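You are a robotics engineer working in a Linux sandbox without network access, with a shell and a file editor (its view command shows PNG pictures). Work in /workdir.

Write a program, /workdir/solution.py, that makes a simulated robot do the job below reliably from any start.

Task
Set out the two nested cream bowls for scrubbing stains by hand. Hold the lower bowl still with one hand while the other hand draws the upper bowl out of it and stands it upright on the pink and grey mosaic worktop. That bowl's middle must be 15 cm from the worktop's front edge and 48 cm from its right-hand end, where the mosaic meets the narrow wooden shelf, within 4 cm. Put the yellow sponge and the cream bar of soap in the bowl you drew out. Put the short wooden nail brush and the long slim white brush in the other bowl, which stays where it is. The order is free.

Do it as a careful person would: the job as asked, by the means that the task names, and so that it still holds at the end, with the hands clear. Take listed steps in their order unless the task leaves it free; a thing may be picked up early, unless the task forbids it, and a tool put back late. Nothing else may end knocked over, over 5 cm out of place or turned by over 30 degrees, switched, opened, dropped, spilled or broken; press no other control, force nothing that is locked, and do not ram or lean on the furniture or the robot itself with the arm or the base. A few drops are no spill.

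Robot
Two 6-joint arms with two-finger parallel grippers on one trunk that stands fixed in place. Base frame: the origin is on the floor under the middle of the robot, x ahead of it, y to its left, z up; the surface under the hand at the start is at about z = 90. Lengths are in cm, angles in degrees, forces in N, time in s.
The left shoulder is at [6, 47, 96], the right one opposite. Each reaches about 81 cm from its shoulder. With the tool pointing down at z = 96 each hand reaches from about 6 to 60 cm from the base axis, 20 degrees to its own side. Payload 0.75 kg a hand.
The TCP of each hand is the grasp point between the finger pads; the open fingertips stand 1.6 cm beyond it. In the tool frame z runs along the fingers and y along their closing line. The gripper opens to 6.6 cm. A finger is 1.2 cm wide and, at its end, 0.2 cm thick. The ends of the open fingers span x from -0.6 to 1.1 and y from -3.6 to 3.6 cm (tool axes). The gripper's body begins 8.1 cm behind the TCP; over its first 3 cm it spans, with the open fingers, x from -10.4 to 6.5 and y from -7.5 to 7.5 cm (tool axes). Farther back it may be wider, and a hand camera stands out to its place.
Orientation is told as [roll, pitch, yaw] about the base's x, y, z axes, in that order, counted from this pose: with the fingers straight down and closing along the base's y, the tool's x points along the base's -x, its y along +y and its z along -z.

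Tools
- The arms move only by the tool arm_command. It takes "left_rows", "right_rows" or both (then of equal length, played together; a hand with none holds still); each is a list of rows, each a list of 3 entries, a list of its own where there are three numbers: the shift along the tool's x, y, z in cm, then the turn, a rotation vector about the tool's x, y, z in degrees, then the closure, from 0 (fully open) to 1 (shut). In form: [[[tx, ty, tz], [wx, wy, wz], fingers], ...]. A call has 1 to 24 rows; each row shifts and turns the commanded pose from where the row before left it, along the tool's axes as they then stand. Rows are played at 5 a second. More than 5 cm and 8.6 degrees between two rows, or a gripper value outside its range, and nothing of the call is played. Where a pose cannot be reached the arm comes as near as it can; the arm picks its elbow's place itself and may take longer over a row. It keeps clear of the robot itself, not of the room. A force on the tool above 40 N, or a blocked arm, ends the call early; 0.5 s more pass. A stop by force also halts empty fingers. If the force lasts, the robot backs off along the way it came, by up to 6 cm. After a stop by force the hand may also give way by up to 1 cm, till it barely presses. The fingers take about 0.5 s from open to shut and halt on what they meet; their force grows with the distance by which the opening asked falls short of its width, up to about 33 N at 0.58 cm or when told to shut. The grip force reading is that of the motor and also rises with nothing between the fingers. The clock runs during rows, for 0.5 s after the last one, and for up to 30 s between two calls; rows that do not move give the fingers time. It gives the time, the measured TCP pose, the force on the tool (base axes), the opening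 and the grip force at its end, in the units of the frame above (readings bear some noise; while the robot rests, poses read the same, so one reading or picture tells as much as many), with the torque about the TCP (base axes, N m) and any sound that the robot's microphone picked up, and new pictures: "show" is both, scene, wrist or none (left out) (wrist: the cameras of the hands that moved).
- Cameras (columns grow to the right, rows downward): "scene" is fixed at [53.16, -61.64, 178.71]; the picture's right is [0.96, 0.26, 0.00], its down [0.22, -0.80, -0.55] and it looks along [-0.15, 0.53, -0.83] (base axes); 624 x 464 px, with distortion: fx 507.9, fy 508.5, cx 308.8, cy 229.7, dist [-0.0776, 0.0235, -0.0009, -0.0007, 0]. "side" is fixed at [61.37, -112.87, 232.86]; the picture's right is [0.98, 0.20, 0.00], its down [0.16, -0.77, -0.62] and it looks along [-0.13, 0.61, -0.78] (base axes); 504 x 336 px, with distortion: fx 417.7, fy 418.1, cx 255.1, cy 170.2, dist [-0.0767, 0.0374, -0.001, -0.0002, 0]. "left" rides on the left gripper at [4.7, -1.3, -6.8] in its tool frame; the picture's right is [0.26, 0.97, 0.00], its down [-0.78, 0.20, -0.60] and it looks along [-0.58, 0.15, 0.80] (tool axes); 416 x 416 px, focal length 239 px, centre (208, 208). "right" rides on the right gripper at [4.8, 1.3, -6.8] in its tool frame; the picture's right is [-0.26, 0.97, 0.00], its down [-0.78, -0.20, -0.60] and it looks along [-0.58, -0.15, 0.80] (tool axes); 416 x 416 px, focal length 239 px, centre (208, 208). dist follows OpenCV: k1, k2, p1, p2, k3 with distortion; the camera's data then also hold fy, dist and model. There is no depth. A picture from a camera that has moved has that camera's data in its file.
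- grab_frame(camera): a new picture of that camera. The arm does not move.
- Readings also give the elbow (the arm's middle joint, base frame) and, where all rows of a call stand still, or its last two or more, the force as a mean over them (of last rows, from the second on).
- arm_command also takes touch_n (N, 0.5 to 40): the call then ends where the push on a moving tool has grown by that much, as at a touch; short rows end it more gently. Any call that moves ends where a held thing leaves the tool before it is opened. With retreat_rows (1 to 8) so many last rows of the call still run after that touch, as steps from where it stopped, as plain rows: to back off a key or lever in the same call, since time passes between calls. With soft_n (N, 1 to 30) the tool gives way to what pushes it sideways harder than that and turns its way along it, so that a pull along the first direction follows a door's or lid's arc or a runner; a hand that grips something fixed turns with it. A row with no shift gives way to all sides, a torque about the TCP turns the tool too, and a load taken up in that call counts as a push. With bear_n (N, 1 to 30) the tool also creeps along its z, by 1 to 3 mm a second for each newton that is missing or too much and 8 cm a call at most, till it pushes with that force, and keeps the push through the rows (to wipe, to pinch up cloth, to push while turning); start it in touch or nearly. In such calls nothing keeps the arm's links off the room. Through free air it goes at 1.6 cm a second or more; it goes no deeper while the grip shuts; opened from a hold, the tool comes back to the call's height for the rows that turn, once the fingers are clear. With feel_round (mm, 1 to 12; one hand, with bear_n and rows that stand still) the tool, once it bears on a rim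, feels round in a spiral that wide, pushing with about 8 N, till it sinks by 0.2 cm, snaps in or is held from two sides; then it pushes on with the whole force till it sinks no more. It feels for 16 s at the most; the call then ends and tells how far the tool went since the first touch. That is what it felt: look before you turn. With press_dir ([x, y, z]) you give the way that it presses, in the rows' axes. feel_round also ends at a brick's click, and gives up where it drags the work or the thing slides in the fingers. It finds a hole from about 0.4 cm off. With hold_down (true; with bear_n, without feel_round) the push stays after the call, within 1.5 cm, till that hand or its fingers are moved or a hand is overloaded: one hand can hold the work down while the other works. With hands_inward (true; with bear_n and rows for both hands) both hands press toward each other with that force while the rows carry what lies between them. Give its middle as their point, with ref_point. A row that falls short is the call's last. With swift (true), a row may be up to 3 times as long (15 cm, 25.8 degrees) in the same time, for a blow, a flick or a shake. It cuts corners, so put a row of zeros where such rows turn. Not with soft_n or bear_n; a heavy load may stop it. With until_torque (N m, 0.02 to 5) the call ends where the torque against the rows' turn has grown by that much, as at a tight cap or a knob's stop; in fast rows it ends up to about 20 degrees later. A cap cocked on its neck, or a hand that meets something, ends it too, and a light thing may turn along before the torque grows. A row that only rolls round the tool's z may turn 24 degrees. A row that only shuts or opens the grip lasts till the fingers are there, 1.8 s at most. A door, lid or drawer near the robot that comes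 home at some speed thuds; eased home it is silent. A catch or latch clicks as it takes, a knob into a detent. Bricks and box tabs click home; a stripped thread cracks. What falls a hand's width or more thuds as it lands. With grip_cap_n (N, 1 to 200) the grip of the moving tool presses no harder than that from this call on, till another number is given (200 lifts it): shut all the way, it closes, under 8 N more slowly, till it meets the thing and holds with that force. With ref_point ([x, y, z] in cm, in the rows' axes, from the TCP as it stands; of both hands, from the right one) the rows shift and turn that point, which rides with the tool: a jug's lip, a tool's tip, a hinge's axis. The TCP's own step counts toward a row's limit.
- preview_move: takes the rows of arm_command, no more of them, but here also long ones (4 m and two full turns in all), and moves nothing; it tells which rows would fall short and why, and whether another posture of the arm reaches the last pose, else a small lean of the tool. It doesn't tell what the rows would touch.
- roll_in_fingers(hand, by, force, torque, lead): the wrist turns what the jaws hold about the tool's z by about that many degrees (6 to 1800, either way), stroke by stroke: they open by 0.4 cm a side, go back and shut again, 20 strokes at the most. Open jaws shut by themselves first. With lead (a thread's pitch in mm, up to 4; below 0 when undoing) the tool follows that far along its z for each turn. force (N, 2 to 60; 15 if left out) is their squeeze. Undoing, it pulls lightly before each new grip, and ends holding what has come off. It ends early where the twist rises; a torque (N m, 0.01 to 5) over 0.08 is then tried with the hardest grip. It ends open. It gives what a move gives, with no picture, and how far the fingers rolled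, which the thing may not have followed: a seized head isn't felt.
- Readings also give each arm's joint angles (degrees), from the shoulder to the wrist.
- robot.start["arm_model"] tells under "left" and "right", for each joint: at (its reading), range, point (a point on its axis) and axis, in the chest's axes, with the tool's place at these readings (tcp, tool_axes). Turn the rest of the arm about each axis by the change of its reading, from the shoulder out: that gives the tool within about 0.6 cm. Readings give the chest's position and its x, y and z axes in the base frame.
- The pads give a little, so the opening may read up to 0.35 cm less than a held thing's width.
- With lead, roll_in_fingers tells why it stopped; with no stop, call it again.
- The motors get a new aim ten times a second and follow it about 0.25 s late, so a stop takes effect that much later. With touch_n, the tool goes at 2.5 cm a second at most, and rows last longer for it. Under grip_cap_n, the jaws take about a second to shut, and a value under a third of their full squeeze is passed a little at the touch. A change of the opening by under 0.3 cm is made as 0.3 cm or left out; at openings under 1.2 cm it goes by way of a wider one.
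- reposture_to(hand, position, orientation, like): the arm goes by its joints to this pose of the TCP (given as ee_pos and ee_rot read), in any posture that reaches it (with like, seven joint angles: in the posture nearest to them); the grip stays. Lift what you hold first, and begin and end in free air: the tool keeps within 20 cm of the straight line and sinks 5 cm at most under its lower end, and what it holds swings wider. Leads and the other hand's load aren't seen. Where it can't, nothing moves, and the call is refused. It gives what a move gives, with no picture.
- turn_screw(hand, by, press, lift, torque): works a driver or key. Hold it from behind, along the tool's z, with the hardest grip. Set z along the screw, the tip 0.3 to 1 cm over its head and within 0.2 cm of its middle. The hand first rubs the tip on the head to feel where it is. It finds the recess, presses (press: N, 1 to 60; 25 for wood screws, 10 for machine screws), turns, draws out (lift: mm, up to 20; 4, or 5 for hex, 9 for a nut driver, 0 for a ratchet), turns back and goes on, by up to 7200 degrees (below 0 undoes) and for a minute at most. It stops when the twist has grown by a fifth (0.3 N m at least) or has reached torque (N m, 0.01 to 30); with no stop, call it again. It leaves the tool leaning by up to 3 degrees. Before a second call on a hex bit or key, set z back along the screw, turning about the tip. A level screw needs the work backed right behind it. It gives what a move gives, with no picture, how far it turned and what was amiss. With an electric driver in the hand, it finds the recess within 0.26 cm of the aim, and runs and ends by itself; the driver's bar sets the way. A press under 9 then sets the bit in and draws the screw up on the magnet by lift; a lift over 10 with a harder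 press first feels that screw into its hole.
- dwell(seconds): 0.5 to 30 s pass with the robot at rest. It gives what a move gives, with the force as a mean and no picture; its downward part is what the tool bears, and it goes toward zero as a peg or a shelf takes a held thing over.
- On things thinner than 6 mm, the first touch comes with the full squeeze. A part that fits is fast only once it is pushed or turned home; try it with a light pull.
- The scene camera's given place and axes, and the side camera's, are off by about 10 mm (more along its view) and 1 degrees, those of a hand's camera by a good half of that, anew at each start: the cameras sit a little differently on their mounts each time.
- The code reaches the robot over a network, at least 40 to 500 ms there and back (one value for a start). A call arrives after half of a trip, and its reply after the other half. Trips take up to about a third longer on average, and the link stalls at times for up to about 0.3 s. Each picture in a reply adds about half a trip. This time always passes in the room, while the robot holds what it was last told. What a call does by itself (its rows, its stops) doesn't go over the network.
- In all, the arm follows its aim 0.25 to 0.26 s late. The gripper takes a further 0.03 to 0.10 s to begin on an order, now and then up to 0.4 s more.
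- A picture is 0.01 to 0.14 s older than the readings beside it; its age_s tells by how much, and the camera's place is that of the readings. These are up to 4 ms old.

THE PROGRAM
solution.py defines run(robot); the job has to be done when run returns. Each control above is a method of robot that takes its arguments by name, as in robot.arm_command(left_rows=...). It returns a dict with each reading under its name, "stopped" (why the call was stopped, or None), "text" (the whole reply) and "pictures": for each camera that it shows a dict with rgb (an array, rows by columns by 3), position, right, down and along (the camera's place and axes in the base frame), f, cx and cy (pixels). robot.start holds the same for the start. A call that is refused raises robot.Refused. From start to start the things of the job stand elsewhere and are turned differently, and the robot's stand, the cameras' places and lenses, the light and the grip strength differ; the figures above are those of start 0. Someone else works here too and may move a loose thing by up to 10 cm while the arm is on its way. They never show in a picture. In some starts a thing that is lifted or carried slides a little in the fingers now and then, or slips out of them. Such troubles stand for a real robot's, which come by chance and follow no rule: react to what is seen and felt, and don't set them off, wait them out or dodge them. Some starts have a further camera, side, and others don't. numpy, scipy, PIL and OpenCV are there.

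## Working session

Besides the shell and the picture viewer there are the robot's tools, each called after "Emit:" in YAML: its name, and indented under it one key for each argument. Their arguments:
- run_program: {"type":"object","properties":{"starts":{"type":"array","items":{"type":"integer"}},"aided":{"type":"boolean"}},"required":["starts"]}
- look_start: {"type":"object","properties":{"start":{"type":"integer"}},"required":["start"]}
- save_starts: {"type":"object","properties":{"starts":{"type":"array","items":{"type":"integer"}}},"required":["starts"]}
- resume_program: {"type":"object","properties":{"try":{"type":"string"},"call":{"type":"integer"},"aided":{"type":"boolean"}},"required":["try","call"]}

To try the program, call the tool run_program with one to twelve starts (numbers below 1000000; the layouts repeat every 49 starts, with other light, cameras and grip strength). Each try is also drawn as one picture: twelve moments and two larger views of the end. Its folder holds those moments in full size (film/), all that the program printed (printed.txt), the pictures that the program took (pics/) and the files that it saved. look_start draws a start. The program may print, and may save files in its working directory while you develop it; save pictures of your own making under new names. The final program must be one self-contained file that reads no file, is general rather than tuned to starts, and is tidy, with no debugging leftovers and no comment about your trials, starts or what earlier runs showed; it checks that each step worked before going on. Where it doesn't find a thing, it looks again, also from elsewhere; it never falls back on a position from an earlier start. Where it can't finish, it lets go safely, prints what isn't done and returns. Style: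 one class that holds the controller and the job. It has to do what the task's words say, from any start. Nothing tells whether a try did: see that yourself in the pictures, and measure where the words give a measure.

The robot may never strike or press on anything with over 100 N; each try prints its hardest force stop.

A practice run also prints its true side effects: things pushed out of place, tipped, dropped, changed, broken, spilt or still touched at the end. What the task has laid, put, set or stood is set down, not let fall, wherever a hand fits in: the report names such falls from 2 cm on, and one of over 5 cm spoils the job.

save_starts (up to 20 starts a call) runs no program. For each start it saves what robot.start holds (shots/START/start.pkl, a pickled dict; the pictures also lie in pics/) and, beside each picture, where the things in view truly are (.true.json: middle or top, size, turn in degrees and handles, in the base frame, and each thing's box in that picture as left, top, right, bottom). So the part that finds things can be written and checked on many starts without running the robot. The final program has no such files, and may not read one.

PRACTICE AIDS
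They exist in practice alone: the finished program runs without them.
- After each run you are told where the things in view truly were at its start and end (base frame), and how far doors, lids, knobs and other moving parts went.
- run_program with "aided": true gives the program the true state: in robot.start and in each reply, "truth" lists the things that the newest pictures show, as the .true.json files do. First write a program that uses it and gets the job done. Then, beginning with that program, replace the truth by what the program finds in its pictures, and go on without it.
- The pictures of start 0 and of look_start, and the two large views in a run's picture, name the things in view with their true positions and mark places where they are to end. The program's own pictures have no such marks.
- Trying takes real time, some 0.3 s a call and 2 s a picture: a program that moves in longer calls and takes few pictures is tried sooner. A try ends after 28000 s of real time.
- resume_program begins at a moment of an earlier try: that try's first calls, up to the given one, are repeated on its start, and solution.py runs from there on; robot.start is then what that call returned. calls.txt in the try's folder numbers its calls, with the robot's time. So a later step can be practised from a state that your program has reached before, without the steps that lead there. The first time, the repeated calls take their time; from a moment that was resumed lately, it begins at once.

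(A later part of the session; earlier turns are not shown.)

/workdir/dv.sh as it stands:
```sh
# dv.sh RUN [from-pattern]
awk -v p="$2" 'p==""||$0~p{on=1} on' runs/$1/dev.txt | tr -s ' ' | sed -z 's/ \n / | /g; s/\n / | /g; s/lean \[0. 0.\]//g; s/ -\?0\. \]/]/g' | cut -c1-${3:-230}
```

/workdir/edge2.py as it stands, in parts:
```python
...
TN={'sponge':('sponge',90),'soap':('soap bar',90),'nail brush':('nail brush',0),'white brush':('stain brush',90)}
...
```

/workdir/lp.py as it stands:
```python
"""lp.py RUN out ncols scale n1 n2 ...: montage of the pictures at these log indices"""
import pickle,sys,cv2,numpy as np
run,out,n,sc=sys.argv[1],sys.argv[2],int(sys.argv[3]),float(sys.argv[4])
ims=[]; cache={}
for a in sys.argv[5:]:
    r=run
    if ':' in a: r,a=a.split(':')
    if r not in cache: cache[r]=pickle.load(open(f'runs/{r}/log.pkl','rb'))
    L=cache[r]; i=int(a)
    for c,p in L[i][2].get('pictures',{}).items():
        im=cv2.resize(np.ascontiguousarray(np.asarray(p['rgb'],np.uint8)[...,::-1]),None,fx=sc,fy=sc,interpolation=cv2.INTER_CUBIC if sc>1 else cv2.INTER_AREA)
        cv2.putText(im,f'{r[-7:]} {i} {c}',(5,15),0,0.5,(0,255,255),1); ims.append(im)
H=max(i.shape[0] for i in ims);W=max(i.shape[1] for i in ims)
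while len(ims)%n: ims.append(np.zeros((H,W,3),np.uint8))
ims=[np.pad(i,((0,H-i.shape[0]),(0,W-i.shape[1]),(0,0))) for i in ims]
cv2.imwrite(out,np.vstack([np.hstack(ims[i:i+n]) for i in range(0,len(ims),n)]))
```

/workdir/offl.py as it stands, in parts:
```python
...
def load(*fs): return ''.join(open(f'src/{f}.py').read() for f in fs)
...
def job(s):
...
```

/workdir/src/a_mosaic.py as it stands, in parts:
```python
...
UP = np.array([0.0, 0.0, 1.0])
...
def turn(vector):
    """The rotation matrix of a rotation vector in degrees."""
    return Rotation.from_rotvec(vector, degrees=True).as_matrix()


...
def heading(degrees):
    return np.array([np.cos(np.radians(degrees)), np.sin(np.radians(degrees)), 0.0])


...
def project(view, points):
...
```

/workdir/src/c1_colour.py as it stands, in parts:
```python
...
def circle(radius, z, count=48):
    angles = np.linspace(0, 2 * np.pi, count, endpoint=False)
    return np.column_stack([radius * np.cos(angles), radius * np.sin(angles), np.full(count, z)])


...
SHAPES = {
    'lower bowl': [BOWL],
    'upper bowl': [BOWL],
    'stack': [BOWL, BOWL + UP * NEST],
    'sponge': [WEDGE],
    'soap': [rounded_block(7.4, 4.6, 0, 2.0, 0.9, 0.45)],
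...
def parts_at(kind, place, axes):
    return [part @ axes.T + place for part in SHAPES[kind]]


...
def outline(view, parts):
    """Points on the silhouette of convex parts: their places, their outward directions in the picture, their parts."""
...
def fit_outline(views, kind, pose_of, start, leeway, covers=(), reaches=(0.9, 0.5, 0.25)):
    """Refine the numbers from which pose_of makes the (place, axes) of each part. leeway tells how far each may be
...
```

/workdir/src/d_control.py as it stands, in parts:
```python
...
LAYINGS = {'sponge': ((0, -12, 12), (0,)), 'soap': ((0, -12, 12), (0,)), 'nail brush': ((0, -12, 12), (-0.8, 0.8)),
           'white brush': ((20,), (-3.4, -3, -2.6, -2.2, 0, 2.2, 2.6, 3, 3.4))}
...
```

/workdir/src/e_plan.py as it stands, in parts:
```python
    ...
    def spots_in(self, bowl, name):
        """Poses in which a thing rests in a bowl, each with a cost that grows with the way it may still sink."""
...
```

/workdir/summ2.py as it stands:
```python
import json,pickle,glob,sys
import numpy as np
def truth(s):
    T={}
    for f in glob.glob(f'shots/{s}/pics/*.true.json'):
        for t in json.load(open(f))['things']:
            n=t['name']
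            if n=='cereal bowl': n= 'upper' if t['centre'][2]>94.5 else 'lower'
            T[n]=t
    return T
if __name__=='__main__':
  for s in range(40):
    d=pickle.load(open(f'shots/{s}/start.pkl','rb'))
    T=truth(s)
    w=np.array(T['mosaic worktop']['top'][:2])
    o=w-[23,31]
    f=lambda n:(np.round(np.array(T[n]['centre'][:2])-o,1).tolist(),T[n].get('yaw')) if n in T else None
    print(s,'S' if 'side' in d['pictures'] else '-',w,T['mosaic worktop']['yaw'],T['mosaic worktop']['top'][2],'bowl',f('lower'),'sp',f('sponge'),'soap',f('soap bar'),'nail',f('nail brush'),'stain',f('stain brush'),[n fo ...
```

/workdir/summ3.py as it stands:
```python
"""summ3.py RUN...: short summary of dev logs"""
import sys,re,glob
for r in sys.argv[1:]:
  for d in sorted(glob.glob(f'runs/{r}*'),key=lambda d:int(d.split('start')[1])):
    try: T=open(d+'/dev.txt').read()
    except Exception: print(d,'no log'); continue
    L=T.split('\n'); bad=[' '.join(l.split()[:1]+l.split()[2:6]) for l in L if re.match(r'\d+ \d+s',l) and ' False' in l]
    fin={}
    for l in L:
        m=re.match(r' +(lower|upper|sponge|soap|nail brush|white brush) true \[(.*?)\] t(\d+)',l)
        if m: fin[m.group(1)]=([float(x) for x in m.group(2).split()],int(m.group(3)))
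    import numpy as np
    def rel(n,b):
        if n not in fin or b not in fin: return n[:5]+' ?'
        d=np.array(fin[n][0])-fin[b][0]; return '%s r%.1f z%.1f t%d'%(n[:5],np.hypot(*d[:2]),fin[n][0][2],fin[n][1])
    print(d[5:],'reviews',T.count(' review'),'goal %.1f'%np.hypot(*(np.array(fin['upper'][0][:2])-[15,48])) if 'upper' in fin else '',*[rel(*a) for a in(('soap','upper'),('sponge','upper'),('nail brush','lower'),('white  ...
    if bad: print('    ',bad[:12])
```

```bash
cd /workdir; python summ3.py 018; sh dv.sh 018_start2 "take right" 330 | head -30
```

```text
018_start1 | reviews | 7 | goal 1.3 | soap r0.1 z2.8 t1 | spong r0.2 z5.3 t0 | nail  r0.4 z3.5 t6 | white r4.4 z6.0 t26 | 1 stops | 
     ['98 take left soap False']
018_start2 | reviews | 4 | goal 1.5 | soap r0.1 z2.8 t2 | spong r0.9 z5.2 t0 | nail  r0.4 z3.5 t7 | white r23.0 z1.3 t0 | 0 stops | 
018_start3 | reviews | 9 | goal 2.0 | soap r0.1 z2.8 t3 | spong r0.1 z5.2 t0 | nail  r0.5 z3.6 t9 | white r5.6 z6.0 t60 | 0 stops | 
     ['178 watch right white brush', '178 take right white brush', '198 watch right white brush', '198 take right white brush', '218 watch right white brush', '218 take right white brush', '264 watch right white brush', '264 take right white brush']
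018_start5 | reviews | 8 | goal 1.7 | soap r0.1 z2.8 t1 | spong r0.1 z5.2 t0 | nail  r0.8 z3.6 t14 | white r4.8 z5.8 t47 | 1 stops | 
     ['89 watch left soap False', '89 take left soap False', '172 take right nail brush']
018_start6 | reviews | 7 | goal 1.5 | soap r0.1 z2.8 t1 | spong r0.5 z5.2 t0 | nail  r0.3 z3.5 t5 | white r5.0 z6.0 t36 | 0 stops | 
     ['71 watch left soap False', '71 take left soap False']
018_start7 | reviews | 4 | goal 0.9 | soap r0.0 z2.8 t1 | spong r0.6 z5.3 t0 | nail  r16.1 z1.7 t180 | white r21.8 z1.3 t0 | 1 stops | 
     ['157 take right nail brush']
145 200s take right nail brush True r [24.2 2.49 10.49] lag [-0.14 -0.23 -0.47] w 3.51 | nail brush true [23.9 2.4 11.2] t1 err [ 0.17 -0.01 -0.08] -0 | f lower n1 0.99
147 204s watch_bowl right lower bowl True r [13.71 26.66 10.81] lag [ 0.09 -0.31 -0.39] w 3.51 | lower true [15. 29.1 3.4] t0 err [-0.11 -0.08] 
160 217s let_go right r [14.5 29.79 3.04] lag [ 0.14 -0.43 0.47] w 4.09
161 219s lay right nail brush lower bowl r [13.39 26.93 10.31] lag [-0.11 -0.01 -0.65] w 4.09 | nail brush true [14.6 29.5 3.5] t7 err [ 0.27 -0.18 0.16] 3 | lower true [14.9 29.2 3.4] t0 err [-0.01 -0.18]  | s lower 0.83 | f lower n4 0.83 | s upper 0.07 | s lower 1.09 | f lower n6 0.84 | s upper 0.19 | s lower 1.86 | f lower n8
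0 stops
```

```bash
cd /workdir && sh dv.sh 018_start7 "watch right nail" 300 | head -12; echo; sh dv.sh 018_start1 "watch right white" 400 | head -12
```

```text
148 198s watch right nail brush True r [14.35 6.43 10.92] lag [-0.1 0.17 0.17] w 6.60 | nail brush true [17.2 6.5 1.7] t0 err [ 0.08 0.09] -1 | f nail n1 0.97
151 201s watch right nail brush True r [17.38 6.26 4.46] lag [-0.06 0.14 0.2 ] w 6.01 | nail brush true [17.2 6.5 1.7] t0 err [ 0.06 0.09] -1
157 212s let_go right r [17.29 6.5 9.24] lag [0.01 0.] w 6.03
157 212s take right nail brush False r [17.29 6.5 9.24] lag [0.01 0.] w 6.03 | nail brush true [18.7 14. 1.7] t180 err [3.55 6.82 8.26] -14 | s lower 1.05 | f lower n4 0.76 | s upper 0.07 | s lower 1.48 | f lower n6 0.80 | s upper 0.01 | s lower 1.73 | f lower n8 0.59 | s upper -0.00 | s lower 1.97 
STOP 156 stopped in row 8 (right hand): the held thing left the tool; the commanded pose is now the measured one []
1 stops

219 324s watch right white brush True r [11.05 7.04 9.94] lag [ 0.1 0.21 -0.35] w 6.60 | white brush true [14.7 5.9 1.3] t0 err [-0. 0.29] -1 | f white n1 0.86
221 327s watch right white brush True r [14.06 6.28 4.14] lag [ 0.12 0.2 -0.38] w 3.96 | white brush true [14.7 5.9 1.3] t0 err [-0.02 0.25] -2
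225 336s take right white brush True r [14.22 6.22 9.53] lag [ 0.26 0.09 -0.8 ] w 1.07 | white brush true [15.1 6. 10.5] t1 err [ 0.08 0.29 -0.18] 2 | f lower n1 1.00
227 340s watch_bowl right lower bowl True r [17.05 32.73 12.05] lag [ 0.13 -0.09 -0.52] w 1.02 | lower true [15.2 29. 3.4] t0 err [-0.06 -0.19] 
242 360s let_go right r [16.83 32.9 4.62] lag [ 0.33 0.07 -0.05] w 2.36
243 362s lay right white brush lower bowl r [16.92 32.94 11.99] lag [ 0.07 -0. -0.66] w 2.36 | white brush true [17.7 32.7 6. ] t26 err [ 0.1 -0.21 -0.2 ] -1 | lower true [15.1 29.1 3.4] t0 err [ 0.04 -0.29]  | s lower 0.82 | f lower n4 0.78 | s upper 0.03 | s lower 1.04 | f lower n6 0.81 | s upper 0.10 | s lower 1.04 | f lower n8 0.61 | s upper 0.11 | s lower 1.44 | f lower n10 0.68 | s upper 0.2
267 391s has_filled lower bowl True | lower true [15.1 29.1 3.4] t0 err [-0.15 -0.16] 
267 391s review white brush | lower true [15.1 29.1 3.4] t0 err [-0.15 -0.16]  | sponge true [13.8 47.8 5.3] t0 err [ 0.19 0.22 -0.2 ] 15 | soap true [13.8 48. 2.8] t1 err [ 0.22 -0.09 -0.49] 1 | nail brush true [15.1 28.7 3.5] t6 err [0.07 0.53 0.26] 1 | white brush true [17.7 32.7 6. ] t26 err [ 0.36 -0.41 -0.04] -1 | upper true [13.7 48. 3.4] t0 err [-0.13 0.03] 
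STOP 97 stopped in row 8 (left hand): the held thing left the tool; the commanded pose is now the measured one []
1 stops
```

```bash
cd /workdir && cat > sp3.py <<'EOF'
from offl import *
j=job(0); j.things={'lower bowl':(np.array([15.,29,0]),np.eye(3))}
for pitch in (-27,-20,-14,14,20,27):
  for side in (-3,-2.2,-1.5,0,1.5,2.2,3):
    LAYINGS['white brush']=((pitch,),(side,))
    c,(p,A)=min(j.spots_in('lower bowl','white brush'),key=lambda s:s[0]); m=p+A[:,2]*1.3-[15,29,0]
    print('| %d %4.1f r %.1f z %.1f'%(pitch,side,np.hypot(*m[:2]),m[2]),end=' ')
  print()
EOF
python sp3.py; python lp.py 018_start7 v/c.png 4 0.8 $(python - <<'EOF'
import pickle
L=pickle.load(open('/workdir/runs/018_start7/log.pkl','rb'))
print(*[i for i,(n,k,r) in enumerate(L) if n=='grab_frame' and 157<i<172][:8])
EOF
)
```

```text
| -27 -3.0 r 5.0 z 6.0 | -27 -2.2 r 4.6 z 5.8 | -27 -1.5 r 4.3 z 5.7 | -27  0.0 r 4.0 z 5.7 | -27  1.5 r 4.3 z 5.7 | -27  2.2 r 4.3 z 5.8 | -27  3.0 r 5.0 z 5.9 
| -20 -3.0 r 4.4 z 6.0 | -20 -2.2 r 3.9 z 6.0 | -20 -1.5 r 3.8 z 6.0 | -20  0.0 r 3.5 z 5.9 | -20  1.5 r 3.8 z 6.0 | -20  2.2 r 3.9 z 5.9 | -20  3.0 r 4.4 z 6.0 
| -14 -3.0 r 4.4 z 6.4 | -14 -2.2 r 4.0 z 6.3 | -14 -1.5 r 3.8 z 6.3 | -14  0.0 r 3.5 z 6.3 | -14  1.5 r 3.8 z 6.3 | -14  2.2 r 4.0 z 6.3 | -14  3.0 r 4.3 z 6.3 
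| 14 -3.0 r 4.6 z 6.3 | 14 -2.2 r 4.1 z 6.3 | 14 -1.5 r 3.8 z 6.3 | 14  0.0 r 3.5 z 6.3 | 14  1.5 r 3.8 z 6.3 | 14  2.2 r 4.1 z 6.3 | 14  3.0 r 4.6 z 6.3 
| 20 -3.0 r 4.6 z 6.0 | 20 -2.2 r 3.7 z 5.9 | 20 -1.5 r 2.9 z 5.8 | 20  0.0 r 2.3 z 5.8 | 20  1.5 r 3.1 z 5.8 | 20  2.2 r 3.7 z 5.9 | 20  3.0 r 4.6 z 5.9 
| 27 -3.0 r 5.3 z 6.1 | 27 -2.2 r 4.9 z 5.8 | 27 -1.5 r 4.3 z 5.7 | 27  0.0 r 4.4 z 5.6 | 27  1.5 r 4.6 z 5.6 | 27  2.2 r 4.9 z 5.8 | 27  3.0 r 5.6 z 6.0 
```

View /workdir/v/c.png

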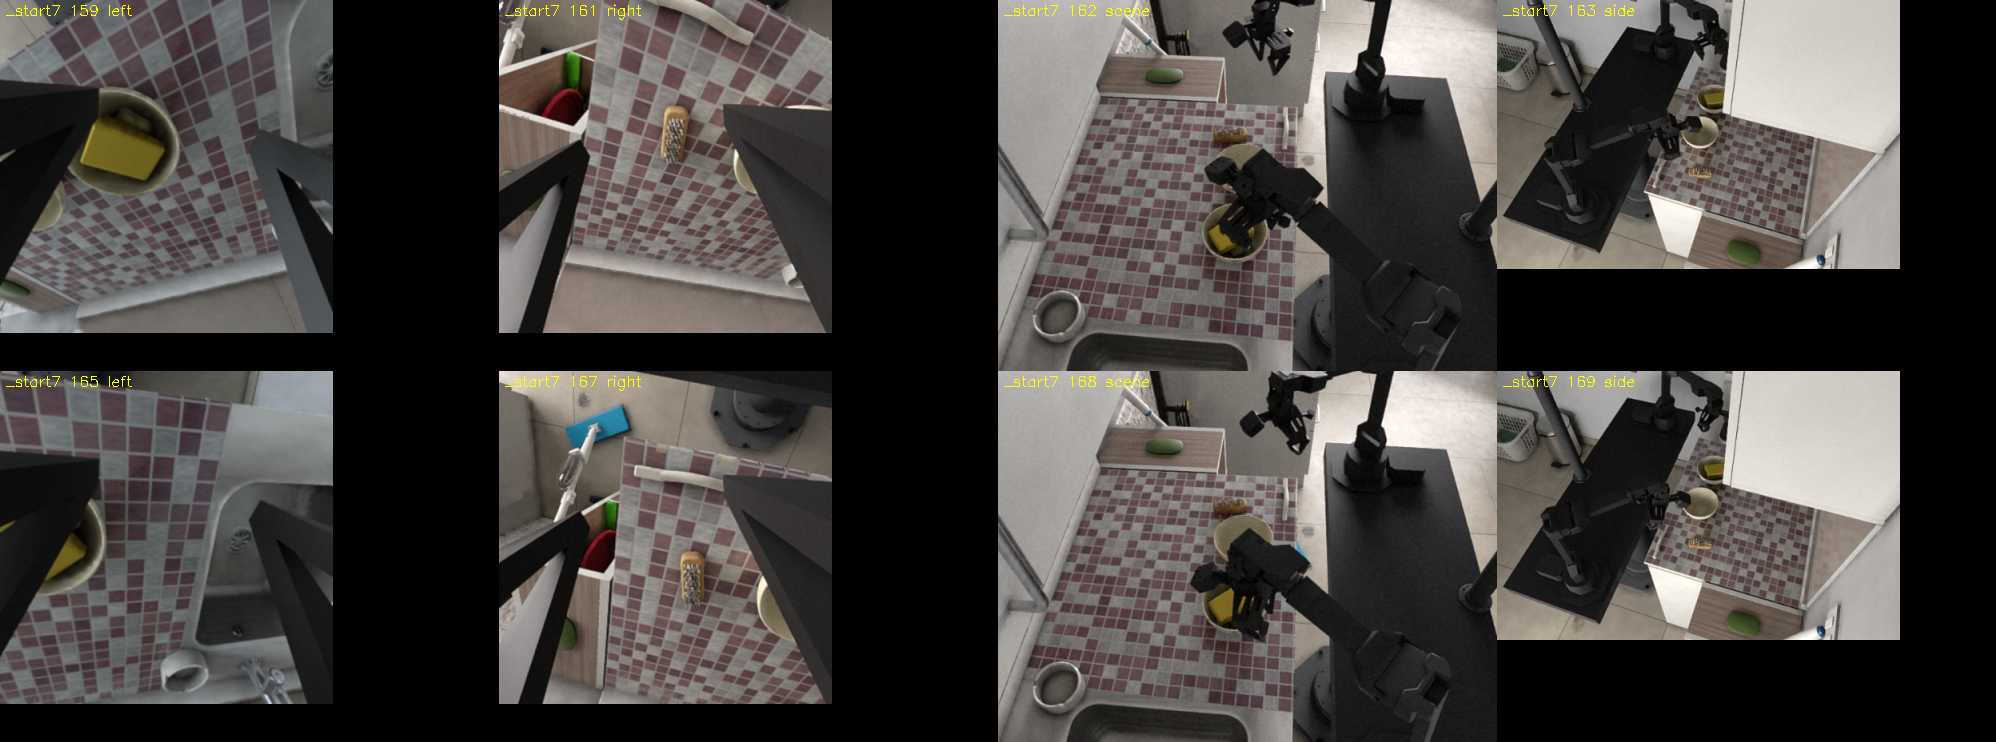

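```bash
cd /workdir && grep -h -A1 "take .* False" runs/018_start{1,5,7}/dev.txt | tr -s ' ' | cut -c1-150; grep -h STOP runs/018_start5/dev.txt; sh dv.sh 018_start3 "watch right white" 200 | grep -v review | head -14;  sh dv.sh 018_start6 "watch left soap" 200 | head -1; python - <<'EOF'
import pickle
for s,i in ((1,97),(7,156)):
    L=pickle.load(open(f'/workdir/runs/018_start{s}/log.pkl','rb'))
    n,k,r=L[i]; rows=[v for kk,v in k.items() if 'rows' in kk][0]; print(len(rows),[round(x[0][2],1) for x in rows],L[i-1][2]['clock'],r['clock']); print(r['text'][:300])
EOF
python lp.py 018_start3 v/c.png 4 0.8 178 198 218 264 018_start6:71 018_start5:89 018_start3:180 018_start3:182
```

```text
98 150s take left soap False l [19.88 62.24 9.35] lag [-0.01 0. 0.01] w 6.58 
 soap true [20.2 63.1 1. ] t0 err [0.88 0.27 8.59] -40
--
89 135s take left soap False l [17.44 63.57 3.97] lag [ 0.02 -0.15 0.29] w 6.60 
 soap true [20.4 59.3 1. ] t0 err [0.2 5.18 0. ] -3
--
172 264s take right nail brush False r [29.99 18.33 6.01] lag [0. 0. 0.] w 6.01 
 nail brush true [30.7 20.1 1.7] t0 err [ 1.98 -1.48 4.36] -10
--
157 212s take right nail brush False r [17.29 6.5 9.24] lag [0.01 0. 0. ] w 6.03 
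 nail brush true [18.7 14. 1.7] t180 err [3.55 6.82 8.26] -14
STOP 171 stopped in row 6 (right hand): the held thing left the tool; the commanded pose is now the measured one []
178 238s watch right white brush False r [11.64 7.84 10.17] lag [ 0.02 -0.02 -0.22] w 6.60 | white brush true [15.4 6.9 1.3] t0 err [1.53 0.27] -0
178 238s take right white brush False r [11.64 7.84 10.17] lag [ 0.02 -0.02 -0.22] w 6.60 | white brush true [15.4 6.9 1.3] t0 err [1.53 0.27] -0 | s lower 0.49 | f lower n4 0.70 | s upper 0.05 | s lo
198 264s watch right white brush False r [11.67 7.82 10.22] lag [ 0.1 -0.05 -0.17] w 6.60 | white brush true [15.4 6.9 1.3] t0 err [1.53 0.27] -0
198 264s take right white brush False r [11.67 7.82 10.22] lag [ 0.1 -0.05 -0.17] w 6.60 | white brush true [15.4 6.9 1.3] t0 err [1.53 0.27] -0 | s lower 0.53 | f lower n4 0.66 | s upper 0.04 | s low
218 291s watch right white brush False r [11.61 7.83 10.27] lag [ 0.04 -0.03 -0.11] w 6.60 | white brush true [15.4 6.9 1.3] t0 err [1.27 0.27] -0
218 291s take right white brush False r [11.61 7.83 10.27] lag [ 0.04 -0.03 -0.11] w 6.60 | white brush true [15.4 6.9 1.3] t0 err [1.27 0.27] -0 | s lower 0.51 | f lower n4 0.68 | s upper 0.03 | s lo
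264 344s watch right white brush False r [11.61 7.7 10.25] lag [ 0.02 -0.16 -0.13] w 6.60 | white brush true [15.4 6.9 1.3] t0 err [1.56 0.26] -0
264 344s take right white brush False r [11.61 7.7 10.25] lag [ 0.02 -0.16 -0.13] w 6.60 | white brush true [15.4 6.9 1.3] t0 err [1.56 0.26] -0 | s lower 0.49 | f lower n4 0.69 | s upper 0.05 | s low
310 397s watch right white brush True r [11.7 7.73 10.24] lag [ 0.09 -0.12 -0.14] w 6.60 | white brush true [15.4 6.9 1.3] t0 err [1.17 0.27] -0 | f white n1 0.78
313 400s watch right white brush True r [13.69 7.26 3.98] lag [-0.04 -0.06 -0.01] w 3.90 | white brush true [15.4 6.9 1.3] t0 err [1.35 0.27] -0
317 408s take right white brush True r [13.44 7.27 9.88] lag [-0.05 -0.07 -0.54] w 1.14 | white brush true [15.4 6.9 10.8] t1 err [ 1.38 0.34 -0.2 ] -0 | f lower n1 0.86
319 412s watch_bowl right lower bowl True r [12.34 30.09 12.5 ] lag [-0.02 -0.42 -0.61] w 1.14 | lower true [15.6 29.5 3.4] t0 err [-0.11 -0.11] 
330 423s let_go right r [15.34 34.16 5.04] lag [-0.08 -0.04 -0.01] w 2.43
331 426s lay right white brush lower bowl r [12.34 30.54 12.27] lag [ 0.21 0.02 -0.54] w 2.43 | white brush true [16.6 35. 6. ] t60 err [ 1. -0.94 -0.19] -39 | lower true [15.6 29.5 3.4] t0 err [-0.11
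68 96s watch left soap True l [23.45 62.7 9.71] lag [-0.31 0.02 0.2 ] w 6.59 | soap true [27. 62. 1.] t0 err [0.08 0.17] 0 | f soap n1 0.03
8 [-2.5, -1.0, -1.1, -1.1, -1.1, -1.1, -1.1, -1.1] 144.7 148.0
clock: 148.0
left_ee_pos: [42.92, 23.01, 101.15]
left_ee_rot: [-10.0, -4.6, 16.4]
left_wrist_force: [0.4, -0.1, 0.5]
left_torque: [0.04, 0.31, -0.04]
left_gripper_width: 0.27
left_grasp_force: 0.0
left_joint angles: [31.5, 9.2, 0.0, 88.3, 3.5, 72.1, 46.7]
left_elbow: [15.1, 41.4, 124.7]
right_ee_pos
9 [-2.7, -1.1, -1.1, -1.1, -1.1, -1.1, -1.1, -1.1, -1.1] 207.5 210.5
clock: 210.5
left_ee_pos: [36.27, 22.56, 112.46]
left_ee_rot: [2.0, -1.4, -41.8]
left_wrist_force: [7.6, -6.0, 8.1]
left_torque: [0.24, 0.35, -0.02]
left_gripper_width: 6.47
left_grasp_force: 0.0
left_joint angles: [39.9, 6.4, 0.0, 69.5, -2.0, 102.6, -2.4]
left_elbow: [13.09, 41.0, 125.08]
right_ee_
```

View /workdir/v/c.png

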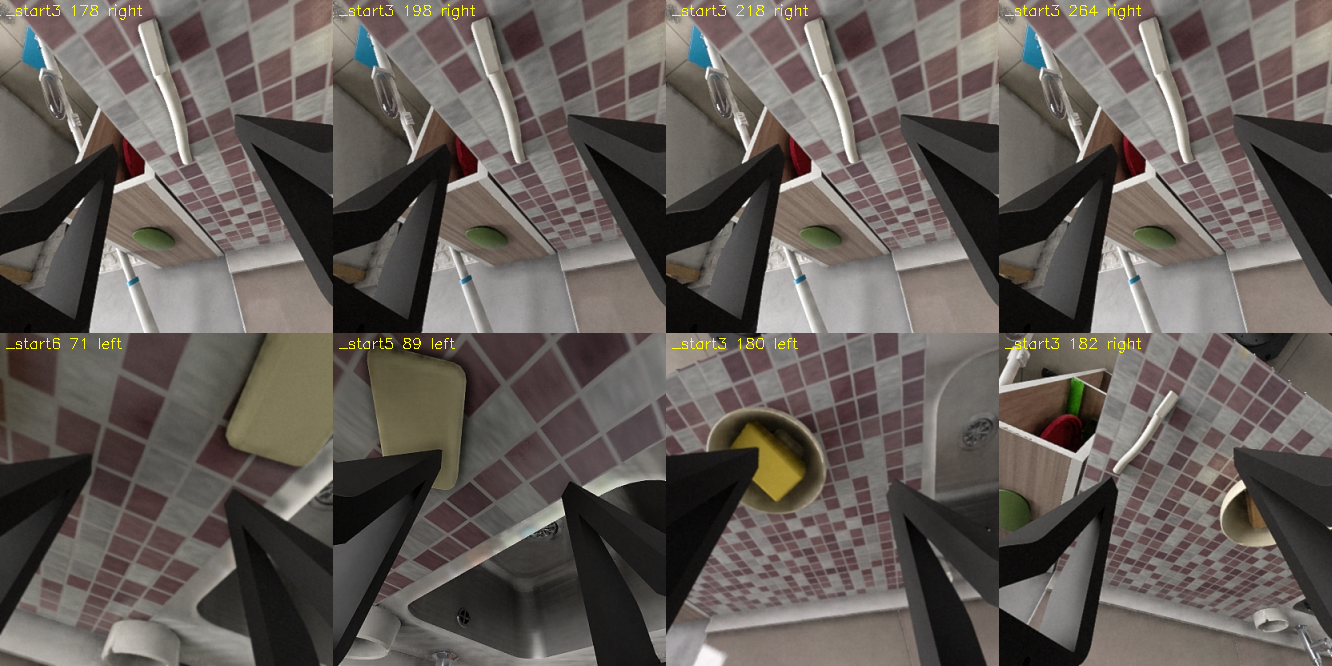

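```bash
cd /workdir && (python replay.py 018_start3 018_start1 017_start0 018_start7 > /tmp/r1 & python replay.py 018_start5 018_start6 017_start4 018_start2 > /tmp/r2; wait); grep -h "watch right white" runs/018_start{1,3,5,6}/dev.txt runs/017*/dev.txt | cut -c1-40
```

```text
219 324s watch right white brush True r 
221 327s watch right white brush True r 
178 238s watch right white brush False r
198 264s watch right white brush False r
218 291s watch right white brush False r
264 344s watch right white brush False r
310 397s watch right white brush True r 
313 400s watch right white brush True r 
223 341s watch right white brush True r 
226 345s watch right white brush True r 
190 243s watch right white brush True r 
193 247s watch right white brush True r 
157 243s watch right white brush True r 
160 248s watch right white brush True r 
154 225s watch right white brush True r 
159 231s watch right white brush True r 
```

```bash
cd /workdir && cat > wb1.py <<'EOF'
from edge2 import *
def crop(a,kind='white brush',sc=3):
    run,n=a.split(':'); w,v=load(run,int(n))
    t=[t for t in v['truth'] if t['name']==TN[kind][0]][0]; c=(t['centre']-v['o'])*[1,1,0]; y=t.get('yaw',0)+TN[kind][1]
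    parts=parts_at(kind,c,turn(UP*y)); e=project(w,np.array([[-8.5,0,1],[8.5,0,1]])@turn(UP*y).T+c)
    d=e[1]-e[0]; ang=np.degrees(np.arctan2(d[1],d[0])); s=1150/np.linalg.norm(d); M=cv2.getRotationMatrix2D(tuple(e.mean(0)),ang,s); M[:,2]+=[650,110]-e.mean(0)
    im=cv2.warpAffine((255*(w['rgb']/255)**.8).astype(np.uint8)[...,::-1],M,(1300,220),flags=cv2.INTER_CUBIC)
    for p in project(w,outline(w,parts)[0]): cv2.circle(im,tuple((M@np.r_[p,1]).round().astype(int)),2,(255,0,0),-1)
    cam=(w['p']-c)@turn(UP*y); cv2.putText(im,'%s cam %s'%(a,cam.round(0)),(5,15),0,.5,(0,255,255),1)
    return im
cv2.imwrite('v/c.png',np.vstack([crop(a) for a in sys.argv[1:]]))
EOF
python wb1.py 018_start3:178 018_start1:219 018_start5:223 018_start6:190 017_start0:157 017_start4:154 018_start3:182; grep -A12 '"stain brush"' shots/3/*scene*.true.json | tr -d ' \n' | cut -c1-300
```

```text
grep: shots/3/*scene*.true.json: No such file or directory
```

View /workdir/v/c.png

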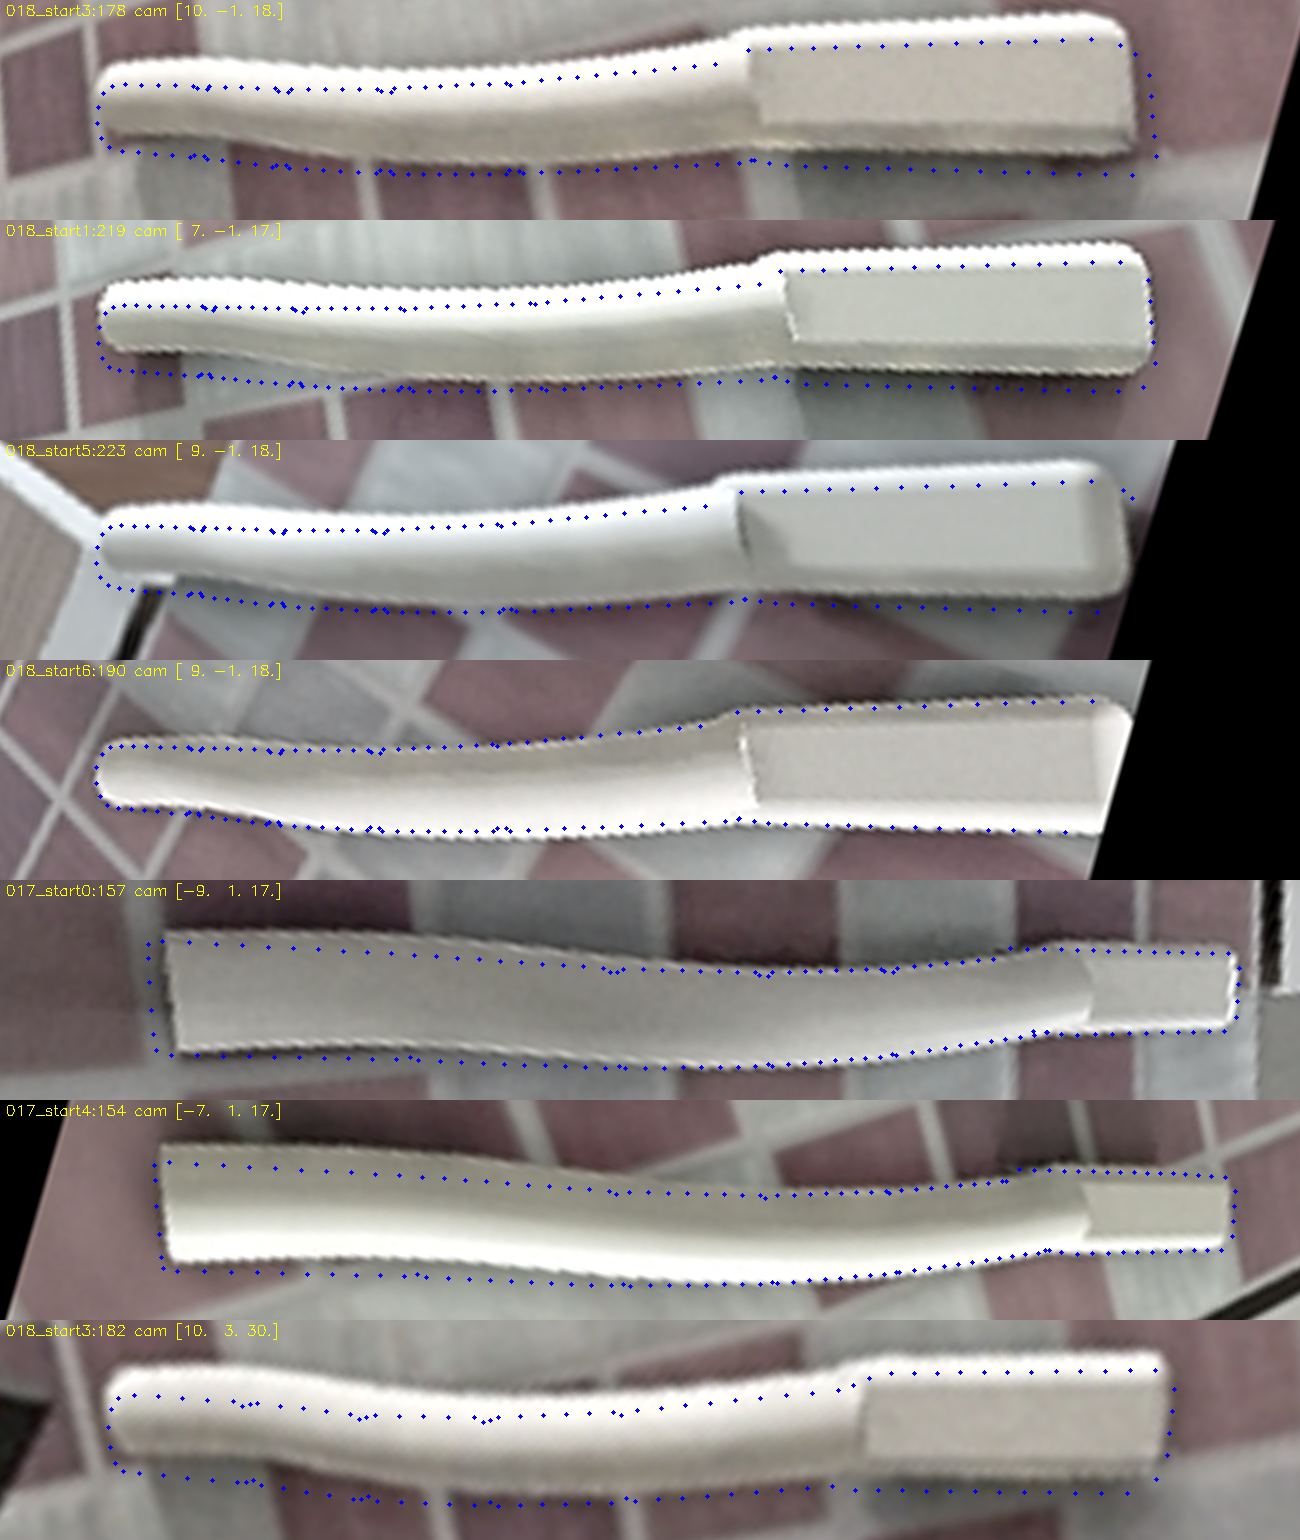

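```bash
cd /workdir && cat > wb2.py <<'EOF'
from edge2 import *
kind='white brush'
for a in sys.argv[1:]:
    run,n=a.split(':'); w,v=load(run,int(n))
    t=[t for t in v['truth'] if t['name']==TN[kind][0]][0]; c=(t['centre']-v['o'])*[1,1,0]; y=t.get('yaw',0)+TN[kind][1]
    pose_of=lambda n:[(np.r_[n[:2],0],turn(UP*n[2]))]*len(SHAPES[kind]); out=[]
    for flip in (0,180):
      for s in (-3,-1.5,0,1.5,3):
        n,sh=fit_outline([w],kind,pose_of,[*(c+s*heading(y))[:2],y+flip],[1,1,10]); out.append('%.1f>%.1f %.2f'%(s,(np.r_[n[:2],0]-c)@heading(y),sh))
    print(a,' | '.join(out))
EOF
python wb2.py 018_start3:178 018_start3:313 018_start1:219 018_start1:221 018_start5:223 018_start5:226 018_start6:190 018_start6:193 017_start0:157 017_start0:160 017_start4:154 017_start4:159 018_start3:182; python edge2.py "white brush" 018_start3:178 018_start3:313 017_start0:160
```

```text
018_start3:178 -3.0>-2.5 0.52 | -1.5>-0.4 0.67 | 0.0>-0.1 0.70 | 1.5>1.5 0.74 | 3.0>2.5 0.63 | -3.0>-2.4 0.45 | -1.5>-2.1 0.39 | 0.0>-0.1 0.42 | 1.5>2.7 0.41 | 3.0>4.7 0.66
018_start3:313 -3.0>-2.3 0.60 | -1.5>-0.3 0.78 | 0.0>-0.1 0.75 | 1.5>1.4 0.79 | 3.0>2.5 0.66 | -3.0>-1.4 0.34 | -1.5>-1.3 0.44 | 0.0>1.2 0.58 | 1.5>2.3 0.61 | 3.0>4.8 0.74
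018_start1:219 -3.0>-1.8 0.56 | -1.5>-1.1 0.59 | 0.0>-0.0 0.74 | 1.5>1.6 0.67 | 3.0>2.6 0.59 | -3.0>-2.9 0.39 | -1.5>-0.3 0.38 | 0.0>0.1 0.42 | 1.5>2.9 0.51 | 3.0>4.3 0.59
018_start1:221 -3.0>-2.3 0.54 | -1.5>-0.1 0.79 | 0.0>-0.0 0.86 | 1.5>0.9 0.74 | 3.0>2.6 0.66 | -3.0>-4.0 0.38 | -1.5>1.0 0.54 | 0.0>1.0 0.56 | 1.5>2.2 0.54 | 3.0>3.8 0.69
018_start5:223 -3.0>-2.3 0.52 | -1.5>-0.3 0.65 | 0.0>0.2 0.73 | 1.5>1.0 0.67 | 3.0>2.7 0.52 | -3.0>-3.0 0.49 | -1.5>-0.9 0.35 | 0.0>0.4 0.39 | 1.5>3.6 0.52 | 3.0>4.1 0.59
018_start5:226 -3.0>-2.5 0.56 | -1.5>0.0 0.82 | 0.0>0.1 0.82 | 1.5>0.4 0.80 | 3.0>2.6 0.65 | -3.0>-2.6 0.50 | -1.5>1.0 0.64 | 0.0>1.0 0.63 | 1.5>1.3 0.66 | 3.0>3.2 0.69
018_start6:190 -3.0>-2.7 0.49 | -1.5>-0.6 0.63 | 0.0>0.2 0.76 | 1.5>1.1 0.74 | 3.0>2.5 0.66 | -3.0>-3.7 0.33 | -1.5>-1.2 0.35 | 0.0>1.1 0.44 | 1.5>1.4 0.44 | 3.0>4.1 0.71
018_start6:193 -3.0>-3.0 0.55 | -1.5>-0.4 0.77 | 0.0>0.2 0.82 | 1.5>1.0 0.81 | 3.0>1.8 0.68 | -3.0>-2.6 0.28 | -1.5>-2.2 0.32 | 0.0>1.6 0.44 | 1.5>4.0 0.65 | 3.0>4.4 0.73
017_start0:157 -3.0>-3.3 0.51 | -1.5>-0.9 0.66 | 0.0>0.2 0.92 | 1.5>1.4 0.83 | 3.0>2.6 0.68 | -3.0>-2.4 0.39 | -1.5>-1.0 0.34 | 0.0>0.2 0.39 | 1.5>2.1 0.35 | 3.0>3.7 0.53
017_start0:160 -3.0>0.5 0.90 | -1.5>0.4 0.93 | 0.0>0.6 0.90 | 1.5>1.3 0.87 | 3.0>1.8 0.70 | -3.0>-2.1 0.44 | -1.5>-1.7 0.43 | 0.0>0.6 0.35 | 1.5>1.2 0.40 | 3.0>3.2 0.45
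017_start4:154 -3.0>-3.3 0.54 | -1.5>0.1 0.81 | 0.0>0.1 0.79 | 1.5>1.3 0.69 | 3.0>2.8 0.53 | -3.0>-1.9 0.33 | -1.5>-1.4 0.30 | 0.0>0.1 0.42 | 1.5>1.1 0.36 | 3.0>3.8 0.52
017_start4:159 -3.0>-0.1 0.75 | -1.5>-0.1 0.71 | 0.0>-0.1 0.74 | 1.5>1.7 0.73 | 3.0>2.3 0.59 | -3.0>-2.1 0.43 | -1.5>-1.7 0.38 | 0.0>0.9 0.51 | 1.5>1.0 0.50 | 3.0>4.2 0.47
018_start3:182 -3.0>-2.7 0.52 | -1.5>-1.1 0.56 | 0.0>-0.0 0.74 | 1.5>1.5 0.64 | 3.0>2.7 0.56 | -3.0>-3.3 0.33 | -1.5>-1.3 0.55 | 0.0>-0.1 0.34 | 1.5>2.1 0.49 | 3.0>3.2 0.50Traceback (most recent call last):
  File "/workdir/edge2.py", line 14, in <module>
    print(a,w.get('agreeing'),'search',search([w],kind,[],c,12),'fit',fit_lying([w],kind,c,y),'true',c,y)
                                       ~~~~~~^^^^^^^^^^^^^^^^^^
TypeError: search() takes from 3 to 4 positional arguments but 5 were given
```

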